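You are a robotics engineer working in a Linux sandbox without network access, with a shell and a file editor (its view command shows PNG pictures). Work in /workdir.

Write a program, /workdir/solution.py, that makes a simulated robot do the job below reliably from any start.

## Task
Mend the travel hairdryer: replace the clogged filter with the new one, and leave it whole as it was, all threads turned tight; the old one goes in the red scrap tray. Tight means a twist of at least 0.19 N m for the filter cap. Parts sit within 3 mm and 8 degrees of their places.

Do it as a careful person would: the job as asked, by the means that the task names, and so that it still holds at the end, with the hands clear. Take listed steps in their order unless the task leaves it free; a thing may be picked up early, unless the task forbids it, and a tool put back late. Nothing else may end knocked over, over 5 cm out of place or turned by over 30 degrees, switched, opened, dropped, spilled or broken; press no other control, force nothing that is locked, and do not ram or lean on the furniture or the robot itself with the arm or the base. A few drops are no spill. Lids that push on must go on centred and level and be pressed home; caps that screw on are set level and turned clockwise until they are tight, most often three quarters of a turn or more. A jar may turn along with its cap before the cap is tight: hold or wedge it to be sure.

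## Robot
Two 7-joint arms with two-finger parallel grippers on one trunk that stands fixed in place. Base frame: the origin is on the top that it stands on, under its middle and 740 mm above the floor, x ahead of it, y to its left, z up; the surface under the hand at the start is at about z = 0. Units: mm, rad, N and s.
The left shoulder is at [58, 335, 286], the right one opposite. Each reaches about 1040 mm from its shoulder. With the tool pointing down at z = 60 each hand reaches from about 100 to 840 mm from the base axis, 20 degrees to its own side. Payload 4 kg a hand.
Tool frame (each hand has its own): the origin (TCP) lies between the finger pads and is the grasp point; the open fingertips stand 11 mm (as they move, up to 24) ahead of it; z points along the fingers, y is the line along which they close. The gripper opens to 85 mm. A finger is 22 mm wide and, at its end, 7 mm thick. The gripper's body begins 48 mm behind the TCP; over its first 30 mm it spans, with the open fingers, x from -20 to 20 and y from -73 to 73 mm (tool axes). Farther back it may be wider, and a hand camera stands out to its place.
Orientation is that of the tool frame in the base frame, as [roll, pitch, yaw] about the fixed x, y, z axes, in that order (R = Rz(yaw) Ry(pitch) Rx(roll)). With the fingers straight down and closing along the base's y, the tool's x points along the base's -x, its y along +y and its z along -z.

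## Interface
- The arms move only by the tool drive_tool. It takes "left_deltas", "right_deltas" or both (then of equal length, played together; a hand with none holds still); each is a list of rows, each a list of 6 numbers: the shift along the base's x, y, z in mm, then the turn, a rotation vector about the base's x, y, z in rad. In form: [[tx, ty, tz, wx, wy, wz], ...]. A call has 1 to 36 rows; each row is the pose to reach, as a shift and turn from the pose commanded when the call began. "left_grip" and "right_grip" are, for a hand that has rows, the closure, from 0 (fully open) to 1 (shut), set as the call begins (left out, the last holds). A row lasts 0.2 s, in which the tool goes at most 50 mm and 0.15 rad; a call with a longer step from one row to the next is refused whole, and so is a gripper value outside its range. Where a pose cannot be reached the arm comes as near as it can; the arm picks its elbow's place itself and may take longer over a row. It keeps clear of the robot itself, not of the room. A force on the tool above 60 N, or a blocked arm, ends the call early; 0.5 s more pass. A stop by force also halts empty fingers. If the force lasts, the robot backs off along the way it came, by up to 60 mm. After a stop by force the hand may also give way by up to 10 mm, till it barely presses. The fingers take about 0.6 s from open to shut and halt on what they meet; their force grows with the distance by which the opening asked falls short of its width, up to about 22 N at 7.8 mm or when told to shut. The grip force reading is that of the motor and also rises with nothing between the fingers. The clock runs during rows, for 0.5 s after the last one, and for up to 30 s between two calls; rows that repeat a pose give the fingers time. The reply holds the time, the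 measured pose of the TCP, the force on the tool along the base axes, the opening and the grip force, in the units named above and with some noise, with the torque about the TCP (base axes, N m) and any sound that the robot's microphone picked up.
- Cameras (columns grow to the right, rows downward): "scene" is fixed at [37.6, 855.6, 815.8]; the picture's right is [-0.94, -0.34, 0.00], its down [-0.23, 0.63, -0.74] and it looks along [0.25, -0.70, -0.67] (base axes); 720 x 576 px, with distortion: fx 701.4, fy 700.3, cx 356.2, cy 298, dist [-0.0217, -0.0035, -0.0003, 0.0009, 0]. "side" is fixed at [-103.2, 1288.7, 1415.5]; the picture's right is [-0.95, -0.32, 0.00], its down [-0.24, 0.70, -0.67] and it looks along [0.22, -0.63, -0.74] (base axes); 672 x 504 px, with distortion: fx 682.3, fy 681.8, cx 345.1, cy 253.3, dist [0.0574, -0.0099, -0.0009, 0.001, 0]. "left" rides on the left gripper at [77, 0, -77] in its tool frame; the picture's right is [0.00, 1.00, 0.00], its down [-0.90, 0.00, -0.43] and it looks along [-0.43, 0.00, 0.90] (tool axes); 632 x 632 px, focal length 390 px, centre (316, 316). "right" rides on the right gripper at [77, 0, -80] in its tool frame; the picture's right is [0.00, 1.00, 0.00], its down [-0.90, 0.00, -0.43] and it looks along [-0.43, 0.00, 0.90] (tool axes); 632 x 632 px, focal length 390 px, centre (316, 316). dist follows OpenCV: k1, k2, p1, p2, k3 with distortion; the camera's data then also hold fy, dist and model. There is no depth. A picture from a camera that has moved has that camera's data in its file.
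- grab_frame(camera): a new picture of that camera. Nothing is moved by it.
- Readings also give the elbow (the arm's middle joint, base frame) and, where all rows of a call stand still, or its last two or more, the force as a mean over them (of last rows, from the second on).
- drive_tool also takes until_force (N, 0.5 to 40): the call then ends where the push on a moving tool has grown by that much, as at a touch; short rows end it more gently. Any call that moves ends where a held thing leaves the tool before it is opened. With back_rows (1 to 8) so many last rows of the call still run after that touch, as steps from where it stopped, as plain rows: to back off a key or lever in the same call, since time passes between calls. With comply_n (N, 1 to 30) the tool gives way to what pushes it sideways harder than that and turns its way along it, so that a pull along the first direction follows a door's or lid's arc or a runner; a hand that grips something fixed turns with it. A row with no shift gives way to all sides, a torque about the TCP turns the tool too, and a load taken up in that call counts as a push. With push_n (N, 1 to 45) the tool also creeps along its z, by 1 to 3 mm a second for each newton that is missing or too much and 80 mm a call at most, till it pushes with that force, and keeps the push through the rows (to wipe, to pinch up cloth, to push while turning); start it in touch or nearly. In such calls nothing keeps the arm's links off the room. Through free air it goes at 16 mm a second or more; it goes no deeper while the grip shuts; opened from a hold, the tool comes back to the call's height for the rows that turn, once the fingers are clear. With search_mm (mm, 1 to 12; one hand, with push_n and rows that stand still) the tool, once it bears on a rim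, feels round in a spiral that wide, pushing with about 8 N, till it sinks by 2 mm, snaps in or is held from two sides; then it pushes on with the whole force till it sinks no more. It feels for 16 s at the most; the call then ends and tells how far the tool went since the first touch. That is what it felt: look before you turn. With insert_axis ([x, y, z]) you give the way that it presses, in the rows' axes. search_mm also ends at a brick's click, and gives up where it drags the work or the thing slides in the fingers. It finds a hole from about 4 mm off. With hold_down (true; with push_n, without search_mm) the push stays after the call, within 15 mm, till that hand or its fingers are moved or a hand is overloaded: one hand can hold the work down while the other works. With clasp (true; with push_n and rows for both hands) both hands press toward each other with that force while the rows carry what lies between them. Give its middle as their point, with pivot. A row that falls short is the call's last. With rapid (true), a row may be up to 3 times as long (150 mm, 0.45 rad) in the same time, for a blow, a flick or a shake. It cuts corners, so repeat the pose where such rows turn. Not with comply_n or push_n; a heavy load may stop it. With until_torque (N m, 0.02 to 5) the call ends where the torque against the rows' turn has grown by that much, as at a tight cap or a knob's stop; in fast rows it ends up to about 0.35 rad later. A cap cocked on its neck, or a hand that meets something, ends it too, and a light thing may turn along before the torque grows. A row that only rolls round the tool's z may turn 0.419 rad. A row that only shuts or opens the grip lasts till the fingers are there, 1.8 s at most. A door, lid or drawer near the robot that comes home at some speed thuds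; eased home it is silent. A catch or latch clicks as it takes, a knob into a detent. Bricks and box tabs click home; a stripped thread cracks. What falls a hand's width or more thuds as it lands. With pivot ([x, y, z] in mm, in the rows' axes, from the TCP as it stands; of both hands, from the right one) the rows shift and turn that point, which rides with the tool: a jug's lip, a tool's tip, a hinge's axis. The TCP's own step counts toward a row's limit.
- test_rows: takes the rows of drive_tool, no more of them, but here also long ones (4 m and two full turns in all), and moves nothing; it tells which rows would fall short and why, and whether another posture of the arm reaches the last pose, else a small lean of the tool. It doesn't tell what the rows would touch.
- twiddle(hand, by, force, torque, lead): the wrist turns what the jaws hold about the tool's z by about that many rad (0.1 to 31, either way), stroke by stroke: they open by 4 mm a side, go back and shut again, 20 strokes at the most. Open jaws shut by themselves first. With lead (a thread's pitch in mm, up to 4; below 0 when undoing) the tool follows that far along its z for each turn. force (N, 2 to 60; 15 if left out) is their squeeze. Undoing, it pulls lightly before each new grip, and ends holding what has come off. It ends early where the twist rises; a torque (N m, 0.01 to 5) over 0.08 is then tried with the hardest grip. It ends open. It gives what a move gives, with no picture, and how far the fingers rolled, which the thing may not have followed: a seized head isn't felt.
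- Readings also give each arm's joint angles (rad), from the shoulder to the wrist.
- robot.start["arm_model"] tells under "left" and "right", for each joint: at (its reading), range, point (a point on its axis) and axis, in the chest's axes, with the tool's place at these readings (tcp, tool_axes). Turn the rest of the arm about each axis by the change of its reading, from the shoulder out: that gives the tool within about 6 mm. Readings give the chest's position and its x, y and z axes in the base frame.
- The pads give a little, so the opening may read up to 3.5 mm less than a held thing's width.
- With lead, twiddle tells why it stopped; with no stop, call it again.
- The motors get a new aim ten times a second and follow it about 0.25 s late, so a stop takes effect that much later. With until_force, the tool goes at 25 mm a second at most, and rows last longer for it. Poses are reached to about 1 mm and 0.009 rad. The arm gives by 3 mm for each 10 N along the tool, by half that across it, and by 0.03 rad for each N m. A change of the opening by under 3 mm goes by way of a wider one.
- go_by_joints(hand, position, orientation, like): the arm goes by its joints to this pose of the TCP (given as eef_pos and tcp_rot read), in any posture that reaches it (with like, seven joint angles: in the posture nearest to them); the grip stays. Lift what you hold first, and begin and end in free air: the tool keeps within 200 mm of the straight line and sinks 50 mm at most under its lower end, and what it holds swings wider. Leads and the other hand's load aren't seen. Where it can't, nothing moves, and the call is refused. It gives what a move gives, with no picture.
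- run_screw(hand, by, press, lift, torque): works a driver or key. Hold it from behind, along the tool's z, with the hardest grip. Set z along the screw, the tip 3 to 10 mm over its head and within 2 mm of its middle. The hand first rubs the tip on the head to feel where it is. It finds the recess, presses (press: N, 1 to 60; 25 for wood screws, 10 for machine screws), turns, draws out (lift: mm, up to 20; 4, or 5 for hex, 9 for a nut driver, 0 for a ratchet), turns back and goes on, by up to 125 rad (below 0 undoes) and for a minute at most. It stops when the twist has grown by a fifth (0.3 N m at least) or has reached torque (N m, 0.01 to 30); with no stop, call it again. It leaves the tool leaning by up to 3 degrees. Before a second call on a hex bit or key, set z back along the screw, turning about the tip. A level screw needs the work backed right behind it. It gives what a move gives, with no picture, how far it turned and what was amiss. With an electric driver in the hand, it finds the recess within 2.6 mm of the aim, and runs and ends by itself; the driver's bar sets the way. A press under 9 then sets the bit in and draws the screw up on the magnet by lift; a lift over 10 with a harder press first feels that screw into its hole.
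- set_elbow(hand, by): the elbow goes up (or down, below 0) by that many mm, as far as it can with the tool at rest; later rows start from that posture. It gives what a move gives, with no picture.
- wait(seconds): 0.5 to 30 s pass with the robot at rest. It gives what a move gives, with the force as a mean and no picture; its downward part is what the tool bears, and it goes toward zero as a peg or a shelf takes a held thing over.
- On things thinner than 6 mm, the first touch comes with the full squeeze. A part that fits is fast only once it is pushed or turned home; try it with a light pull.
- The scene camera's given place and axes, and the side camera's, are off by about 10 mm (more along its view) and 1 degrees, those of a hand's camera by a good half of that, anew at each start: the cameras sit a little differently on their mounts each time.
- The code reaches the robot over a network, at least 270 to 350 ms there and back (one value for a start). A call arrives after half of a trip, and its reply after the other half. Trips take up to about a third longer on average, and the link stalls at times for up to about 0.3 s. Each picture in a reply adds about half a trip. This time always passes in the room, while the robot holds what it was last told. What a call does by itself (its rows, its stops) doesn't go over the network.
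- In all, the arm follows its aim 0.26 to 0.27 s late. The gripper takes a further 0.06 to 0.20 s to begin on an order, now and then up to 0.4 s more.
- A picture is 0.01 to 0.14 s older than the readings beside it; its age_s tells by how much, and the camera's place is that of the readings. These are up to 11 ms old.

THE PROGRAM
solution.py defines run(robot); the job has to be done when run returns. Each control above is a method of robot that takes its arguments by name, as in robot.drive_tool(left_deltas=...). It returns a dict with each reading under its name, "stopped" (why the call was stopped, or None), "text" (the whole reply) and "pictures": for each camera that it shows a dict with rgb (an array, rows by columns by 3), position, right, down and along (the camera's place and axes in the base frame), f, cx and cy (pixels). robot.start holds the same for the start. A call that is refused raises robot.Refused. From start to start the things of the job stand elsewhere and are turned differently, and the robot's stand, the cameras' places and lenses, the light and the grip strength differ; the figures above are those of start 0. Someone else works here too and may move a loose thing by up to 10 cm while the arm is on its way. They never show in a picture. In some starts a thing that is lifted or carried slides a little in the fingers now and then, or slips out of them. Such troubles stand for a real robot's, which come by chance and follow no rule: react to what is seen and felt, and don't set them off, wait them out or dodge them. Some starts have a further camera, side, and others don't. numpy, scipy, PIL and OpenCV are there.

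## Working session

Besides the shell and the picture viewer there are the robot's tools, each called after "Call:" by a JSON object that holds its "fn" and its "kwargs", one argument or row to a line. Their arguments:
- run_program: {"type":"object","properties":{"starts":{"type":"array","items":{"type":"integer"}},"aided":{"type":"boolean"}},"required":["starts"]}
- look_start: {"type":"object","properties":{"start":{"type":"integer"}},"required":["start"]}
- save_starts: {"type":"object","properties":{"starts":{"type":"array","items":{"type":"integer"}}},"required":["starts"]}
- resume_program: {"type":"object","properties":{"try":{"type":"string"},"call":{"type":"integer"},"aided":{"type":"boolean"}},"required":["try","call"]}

Start 0 reads:
t: 0.0
left_eef_pos: [409.9, 577.1, 322.8]
left_tcp_rot: [3.141, 0.0, 3.141]
left_wrist_force: [-1.3, -0.2, 0.2]
left_moment: [0.02, 0.01, 0.02]
left_gripper_width: 85.2
left_grasp_force: 0.1
left_joint angles: [-0.33, 0.291, 0.396, 1.478, -0.113, 1.395, -2.41]
left_elbow: [176.2, 374.3, 689.2]
right_eef_pos: [375.3, 27.1, 349.9]
right_tcp_rot: [3.14, 0.0, 3.141]
right_wrist_force: [-1.8, 0.5, 0.1]
right_moment: [-0.01, -0.01, -0.01]
right_gripper_width: 85.1
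right_grasp_force: 0.0
right_joint angles: [0.845, 0.394, 0.0, 1.223, 0.0, 1.522, 2.297]
right_elbow: [172.4, -211.7, 675.8]
chest position: [-0.1, -0.1, 285.8]
chest axes: [[1.0, 0.0, 0.0], [0.0, 1.0, 0.0], [0.0, 0.0, 1.0]]
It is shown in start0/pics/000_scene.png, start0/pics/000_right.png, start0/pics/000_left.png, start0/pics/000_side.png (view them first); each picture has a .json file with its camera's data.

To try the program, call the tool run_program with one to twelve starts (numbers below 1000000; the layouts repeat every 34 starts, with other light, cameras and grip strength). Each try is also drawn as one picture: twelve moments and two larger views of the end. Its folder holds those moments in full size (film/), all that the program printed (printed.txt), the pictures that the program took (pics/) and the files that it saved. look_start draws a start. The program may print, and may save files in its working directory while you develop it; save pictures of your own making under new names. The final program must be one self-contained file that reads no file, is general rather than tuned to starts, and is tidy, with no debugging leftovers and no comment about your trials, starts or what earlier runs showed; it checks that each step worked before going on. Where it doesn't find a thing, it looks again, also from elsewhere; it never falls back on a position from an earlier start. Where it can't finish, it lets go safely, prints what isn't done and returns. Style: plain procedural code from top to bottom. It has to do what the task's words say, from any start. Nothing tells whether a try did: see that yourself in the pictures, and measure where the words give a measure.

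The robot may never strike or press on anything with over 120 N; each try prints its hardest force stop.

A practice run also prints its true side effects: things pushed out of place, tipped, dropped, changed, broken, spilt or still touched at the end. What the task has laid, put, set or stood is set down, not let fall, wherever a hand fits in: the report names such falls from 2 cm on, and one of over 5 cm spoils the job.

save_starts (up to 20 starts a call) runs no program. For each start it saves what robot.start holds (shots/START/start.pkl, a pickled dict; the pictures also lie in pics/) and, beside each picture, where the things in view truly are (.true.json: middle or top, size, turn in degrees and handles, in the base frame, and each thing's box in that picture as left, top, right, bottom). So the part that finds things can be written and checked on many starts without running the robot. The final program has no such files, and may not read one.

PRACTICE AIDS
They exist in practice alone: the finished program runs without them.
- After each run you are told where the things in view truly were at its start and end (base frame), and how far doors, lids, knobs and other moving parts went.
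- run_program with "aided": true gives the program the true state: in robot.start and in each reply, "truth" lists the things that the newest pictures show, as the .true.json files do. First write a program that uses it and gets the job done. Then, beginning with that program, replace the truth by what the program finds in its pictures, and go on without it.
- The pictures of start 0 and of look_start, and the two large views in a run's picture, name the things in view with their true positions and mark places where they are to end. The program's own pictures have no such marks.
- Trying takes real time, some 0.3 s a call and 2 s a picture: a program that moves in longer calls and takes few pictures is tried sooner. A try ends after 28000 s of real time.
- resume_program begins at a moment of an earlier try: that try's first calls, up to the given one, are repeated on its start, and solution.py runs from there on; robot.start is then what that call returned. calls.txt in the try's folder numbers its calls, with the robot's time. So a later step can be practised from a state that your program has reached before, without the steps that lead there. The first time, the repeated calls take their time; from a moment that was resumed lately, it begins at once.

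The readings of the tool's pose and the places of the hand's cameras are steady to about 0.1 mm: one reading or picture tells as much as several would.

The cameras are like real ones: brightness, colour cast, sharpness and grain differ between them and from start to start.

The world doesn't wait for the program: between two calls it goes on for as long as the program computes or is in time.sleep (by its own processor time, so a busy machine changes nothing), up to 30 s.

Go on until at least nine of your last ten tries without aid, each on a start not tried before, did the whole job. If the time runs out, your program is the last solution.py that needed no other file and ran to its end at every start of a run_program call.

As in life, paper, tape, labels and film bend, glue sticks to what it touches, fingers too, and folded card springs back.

```bash
cd /workdir; ls -laR . | head -50; cat start0/pics/*.json
```

```text
.:
total 16
drwxr-xr-x  4 agent agent 4096 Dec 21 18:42 .
drwxr-xr-x 22 root  root  4096 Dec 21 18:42 ..
drwxr-xr-x  2 agent agent 4096 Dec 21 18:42 pics
drwxr-xr-x  3 agent agent 4096 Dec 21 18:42 start0

./pics:
total 8
drwxr-xr-x 2 agent agent 4096 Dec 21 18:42 .
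drwxr-xr-x 4 agent agent 4096 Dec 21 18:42 ..

./start0:
total 12
drwxr-xr-x 3 agent agent 4096 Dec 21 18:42 .
drwxr-xr-x 4 agent agent 4096 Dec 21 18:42 ..
drwxr-xr-x 2 agent agent 4096 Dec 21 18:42 pics

./start0/pics:
total 1836
drwxr-xr-x 2 agent agent   4096 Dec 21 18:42 .
drwxr-xr-x 3 agent agent   4096 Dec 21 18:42 ..
-rw-r--r-- 1 agent agent    190 Jan  1  1970 000_left.json
-rw-r--r-- 1 agent agent 443334 Jan  1  1970 000_left.png
-rw-r--r-- 1 agent agent    190 Jan  1  1970 000_right.json
-rw-r--r-- 1 agent agent 467698 Jan  1  1970 000_right.png
-rw-r--r-- 1 agent agent    275 Jan  1  1970 000_scene.json
-rw-r--r-- 1 agent agent 521930 Jan  1  1970 000_scene.png
-rw-r--r-- 1 agent agent    275 Jan  1  1970 000_side.json
-rw-r--r-- 1 agent agent 410764 Jan  1  1970 000_side.png
{"position": [332.5, 578.2, 401.0], "right": [0.0001, 1.0, 0.0003], "down": [0.903, -0.0001, 0.4297], "along": [0.4297, 0.0003, -0.903], "f": 390.2, "cx": 316.0, "cy": 316.0, "age_s": 0.033}{"position": [298.1, 27.8, 429.4], "right": [0.0002, 1.0, 0.0014], "down": [0.9027, -0.0008, 0.4303], "along": [0.4303, 0.0011, -0.9027], "f": 390.2, "cx": 316.0, "cy": 316.0, "age_s": 0.04}{"position": [37.6, 855.6, 815.8], "right": [-0.9391, -0.3437, 0.0], "down": [-0.2307, 0.6303, -0.7413], "along": [0.2548, -0.6962, -0.6712], "f": 701.4, "cx": 356.2, "cy": 298.0, "fy": 700.3, "dist": [-0.0217, -0.0035, -0.0003, 0.0009, 0], "model": "radial", "age_s": 0.078}{"position": [-103.2, 1288.7, 1415.5], "right": [-0.9462, -0.3236, 0.0], "down": [-0.241, 0.7045, -0.6675], "along": [0.216, -0.6316, -0.7446], "f": 682.3, "cx": 345.1, "cy": 253.3, "fy": 681.8, "dist": [0.0574, -0.0099, -0.0009, 0.001, 0], "model": "radial", "age_s": 0.074}
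```

View /workdir/start0/pics/000_scene.png

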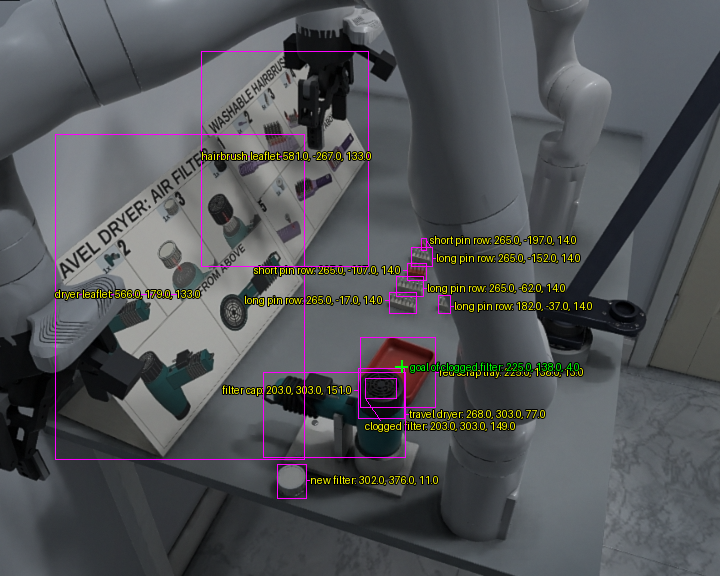

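View /workdir/start0/pics/000_right.png

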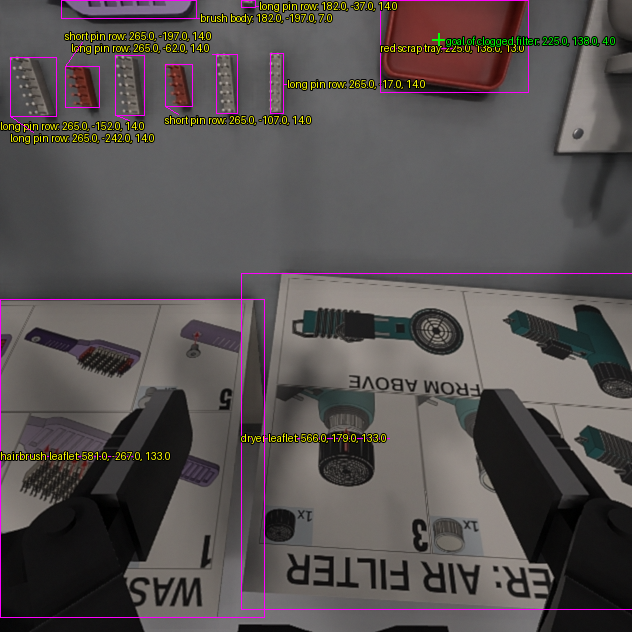

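View /workdir/start0/pics/000_left.png

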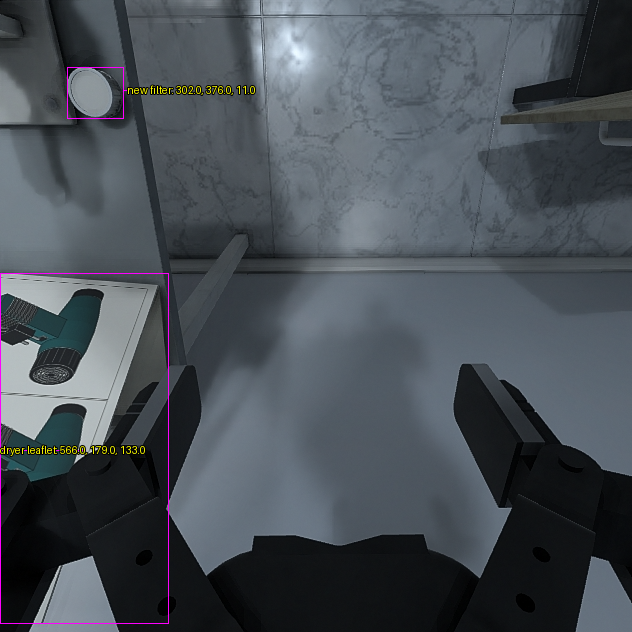

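View /workdir/start0/pics/000_side.png

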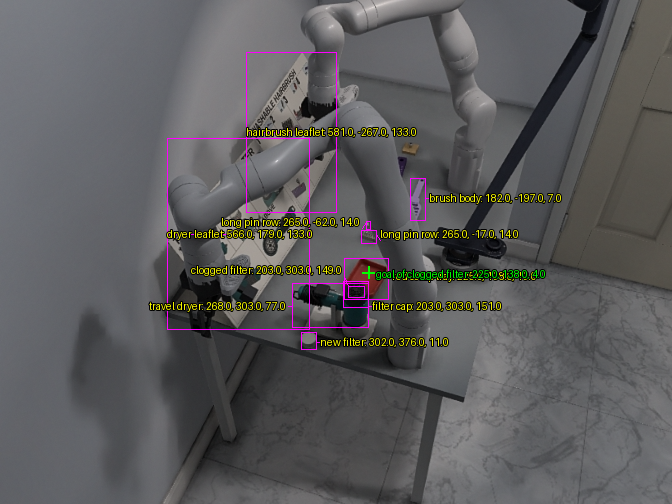

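Call:
{"fn": "save_starts", "kwargs": {
  "starts": [0,1,2,3,4,5,6,7,8,9,10,11,12,13,14,15,16,17,18,19]
}}

```text
shots/0: start.pkl, pics/000_scene.true.json, pics/000_right.true.json, pics/000_left.true.json, pics/000_side.true.json
shots/1: start.pkl, pics/000_scene.true.json, pics/000_right.true.json, pics/000_left.true.json, pics/000_side.true.json
shots/2: start.pkl, pics/000_scene.true.json, pics/000_right.true.json, pics/000_left.true.json, pics/000_side.true.json
shots/3: start.pkl, pics/000_scene.true.json, pics/000_right.true.json, pics/000_left.true.json, pics/000_side.true.json
shots/4: start.pkl, pics/000_scene.true.json, pics/000_right.true.json, pics/000_left.true.json, pics/000_side.true.json
shots/5: start.pkl, pics/000_scene.true.json, pics/000_right.true.json, pics/000_left.true.json, pics/000_side.true.json
shots/6: start.pkl, pics/000_scene.true.json, pics/000_right.true.json, pics/000_left.true.json, pics/000_side.true.json
shots/7: start.pkl, pics/000_scene.true.json, pics/000_right.true.json, pics/000_left.true.json, pics/000_side.true.json
shots/8: start.pkl, pics/000_scene.true.json, pics/000_right.true.json, pics/000_left.true.json, pics/000_side.true.json
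shots/9: start.pkl, pics/000_scene.true.json, pics/000_right.true.json, pics/000_left.true.json, pics/000_side.true.json
shots/10: start.pkl, pics/000_scene.true.json, pics/000_right.true.json, pics/000_left.true.json, pics/000_side.true.json
shots/11: start.pkl, pics/000_scene.true.json, pics/000_right.true.json, pics/000_left.true.json, pics/000_side.true.json
shots/12: start.pkl, pics/000_scene.true.json, pics/000_right.true.json, pics/000_left.true.json, pics/000_side.true.json
shots/13: start.pkl, pics/000_scene.true.json, pics/000_right.true.json, pics/000_left.true.json, pics/000_side.true.json
shots/14: start.pkl, pics/000_scene.true.json, pics/000_right.true.json, pics/000_left.true.json, pics/000_side.true.json
shots/15: start.pkl, pics/000_scene.true.json, pics/000_right.true.json, pics/000_left.true.json, pics/000_side.true.json
shots/16: start.pkl, pics/000_scene.true.json, pics/000_right.true.json, pics/000_left.true.json, pics/000_side.true.json
shots/17: start.pkl, pics/000_scene.true.json, pics/000_right.true.json, pics/000_left.true.json, pics/000_side.true.json
shots/18: start.pkl, pics/000_scene.true.json, pics/000_right.true.json, pics/000_left.true.json, pics/000_side.true.json
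shots/19: start.pkl, pics/000_scene.true.json, pics/000_right.true.json, pics/000_left.true.json, pics/000_side.true.json
```

```bash
cd /workdir; ls; ls shots/0 shots/0/pics; cat shots/0/pics/*scene.true.json; nproc; free -g; python3 -c "import cv2,scipy,numpy;print(cv2.__version__,scipy.__version__,numpy.__version__)"; python3 --version
```

```text
pics
shots
start0
shots/0:
pics
start.pkl

shots/0/pics:
000_left.json
000_left.png
000_left.true.json
000_right.json
000_right.png
000_right.true.json
000_scene.json
000_scene.png
000_scene.true.json
000_side.json
000_side.png
000_side.true.json
{"time_s": 0.0, "things": [{"name": "new filter", "centre": [302.0, 376.0, 11.0], "size": [38.0, 38.0, 22.0], "yaw": -34.0, "tilt": 0, "foot_top_z": [0.0, 22.0], "box": [277, 464, 306, 498]}, {"name": "filter cap", "centre": [203.0, 303.0, 151.0], "size": [57.0, 57.0, 31.0], "yaw": 0.0, "tilt": 0, "foot_top_z": [135.0, 167.0], "box": [358, 368, 404, 418]}, {"name": "clogged filter", "centre": [203.0, 303.0, 149.0], "size": [38.0, 38.0, 22.0], "yaw": 0.0, "tilt": 0, "foot_top_z": [138.0, 160.0], "box": [365, 378, 396, 398]}, {"name": "scrap tray", "top": [225.0, 138.0, 4.0], "size": [104.0, 79.0], "yaw": -98.0}, {"name": "long pin row", "centre": [265.0, -17.0, 14.0], "size": [10.0, 46.0, 28.0], "yaw": -94.0, "tilt": 0, "foot_top_z": [0.0, 28.0], "box": [389, 292, 416, 313]}, {"name": "dryer leaflet", "centre": [566.0, 179.0, 133.0], "size": [420.0, 193.0, 265.0], "yaw": -95.0, "tilt": 0, "foot_top_z": [0.0, 265.0], "box": [55, 134, 304, 459]}, {"name": "long pin row", "centre": [265.0, -62.0, 14.0], "size": [10.0, 46.0, 28.0], "yaw": -90.0, "tilt": 0, "foot_top_z": [0.0, 28.0], "box": [396, 276, 423, 296]}, {"name": "short pin row", "centre": [265.0, -107.0, 14.0], "size": [10.0,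 32.0, 28.0], "yaw": -86.0, "tilt": 0, "foot_top_z": [0.0, 28.0], "box": [407, 263, 426, 280]}, {"name": "red scrap tray", "centre": [225.0, 138.0, 13.0], "size": [110.0, 85.0, 25.0], "yaw": -98.0, "tilt": 0, "foot_top_z": [0.0, 25.0], "box": [360, 337, 435, 407]}, {"name": "travel dryer", "centre": [268.0, 303.0, 77.0], "size": [193.0, 62.0, 134.0], "yaw": 0.0, "tilt": 0, "foot_top_z": [9.0, 144.0], "box": [263, 372, 405, 457]}, {"name": "long pin row", "centre": [182.0, -37.0, 14.0], "size": [10.0, 46.0, 28.0], "yaw": -94.0, "tilt": 0, "foot_top_z": [0.0, 28.0], "box": [438, 295, 450, 313]}, {"name": "long pin row", "centre": [265.0, -152.0, 14.0], "size": [10.0, 46.0, 28.0], "yaw": -94.0, "tilt": 0, "foot_top_z": [0.0, 28.0], "box": [411, 247, 432, 266]}, {"name": "short pin row", "centre": [265.0, -197.0, 14.0], "size": [10.0, 32.0, 28.0], "yaw": -90.0, "tilt": 0, "foot_top_z": [0.0, 28.0], "box": [421, 238, 426, 250]}, {"name": "brush body", "centre": [182.0, -197.0, 7.0], "size": [225.0, 58.0, 14.0], "yaw": -90.0, "tilt": 0, "foot_top_z": [0.0, 14.0]}, {"name": "hairbrush leaflet", "centre": [581.0, -267.0, 133.0], "size": [420.0, 193.0, 265.0], "yaw": -90.0, "tilt": 0, "foot_top_z": [0.0, 265.0], "box": [201, 51, 368, 266]}, {"name": "long pin row", "centre": [265.0, -242.0, 14.0], "size": [10.0, 46.0, 28.0], "yaw": -86.0, "tilt": 0, "foot_top_z": [0.0, 28.0]}]}2
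               total        used        free      shared  buff/cache   available
Mem:               3           0           3           0           0           3
Swap:              0           0           0
4.12.0 1.16.1 2.3.5
Python 3.13.15
```

Call:
{"fn": "save_starts", "kwargs": {
  "starts": [20,21,22,23,24,25,26,27,28,29,30,31,32,33,34,35,36,37,38,39]
}}

```text
shots/20: start.pkl, pics/000_scene.true.json, pics/000_right.true.json, pics/000_left.true.json, pics/000_side.true.json
shots/21: start.pkl, pics/000_scene.true.json, pics/000_right.true.json, pics/000_left.true.json, pics/000_side.true.json
shots/22: start.pkl, pics/000_scene.true.json, pics/000_right.true.json, pics/000_left.true.json, pics/000_side.true.json
shots/23: start.pkl, pics/000_scene.true.json, pics/000_right.true.json, pics/000_left.true.json, pics/000_side.true.json
shots/24: start.pkl, pics/000_scene.true.json, pics/000_right.true.json, pics/000_left.true.json, pics/000_side.true.json
shots/25: start.pkl, pics/000_scene.true.json, pics/000_right.true.json, pics/000_left.true.json, pics/000_side.true.json
shots/26: start.pkl, pics/000_scene.true.json, pics/000_right.true.json, pics/000_left.true.json, pics/000_side.true.json
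shots/27: start.pkl, pics/000_scene.true.json, pics/000_right.true.json, pics/000_left.true.json, pics/000_side.true.json
shots/28: start.pkl, pics/000_scene.true.json, pics/000_right.true.json, pics/000_left.true.json, pics/000_side.true.json
shots/29: start.pkl, pics/000_scene.true.json, pics/000_right.true.json, pics/000_left.true.json, pics/000_side.true.json
shots/30: start.pkl, pics/000_scene.true.json, pics/000_right.true.json, pics/000_left.true.json, pics/000_side.true.json
shots/31: start.pkl, pics/000_scene.true.json, pics/000_right.true.json, pics/000_left.true.json, pics/000_side.true.json
shots/32: start.pkl, pics/000_scene.true.json, pics/000_right.true.json, pics/000_left.true.json, pics/000_side.true.json
shots/33: start.pkl, pics/000_scene.true.json, pics/000_right.true.json, pics/000_left.true.json, pics/000_side.true.json
shots/34: start.pkl, pics/000_scene.true.json, pics/000_right.true.json, pics/000_left.true.json, pics/000_side.true.json
shots/35: start.pkl, pics/000_scene.true.json, pics/000_right.true.json, pics/000_left.true.json, pics/000_side.true.json
shots/36: start.pkl, pics/000_scene.true.json, pics/000_right.true.json, pics/000_left.true.json, pics/000_side.true.json
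shots/37: start.pkl, pics/000_scene.true.json, pics/000_right.true.json, pics/000_left.true.json, pics/000_side.true.json
shots/38: start.pkl, pics/000_scene.true.json, pics/000_right.true.json, pics/000_left.true.json, pics/000_side.true.json
shots/39: start.pkl, pics/000_scene.true.json, pics/000_right.true.json, pics/000_left.true.json, pics/000_side.true.json
```

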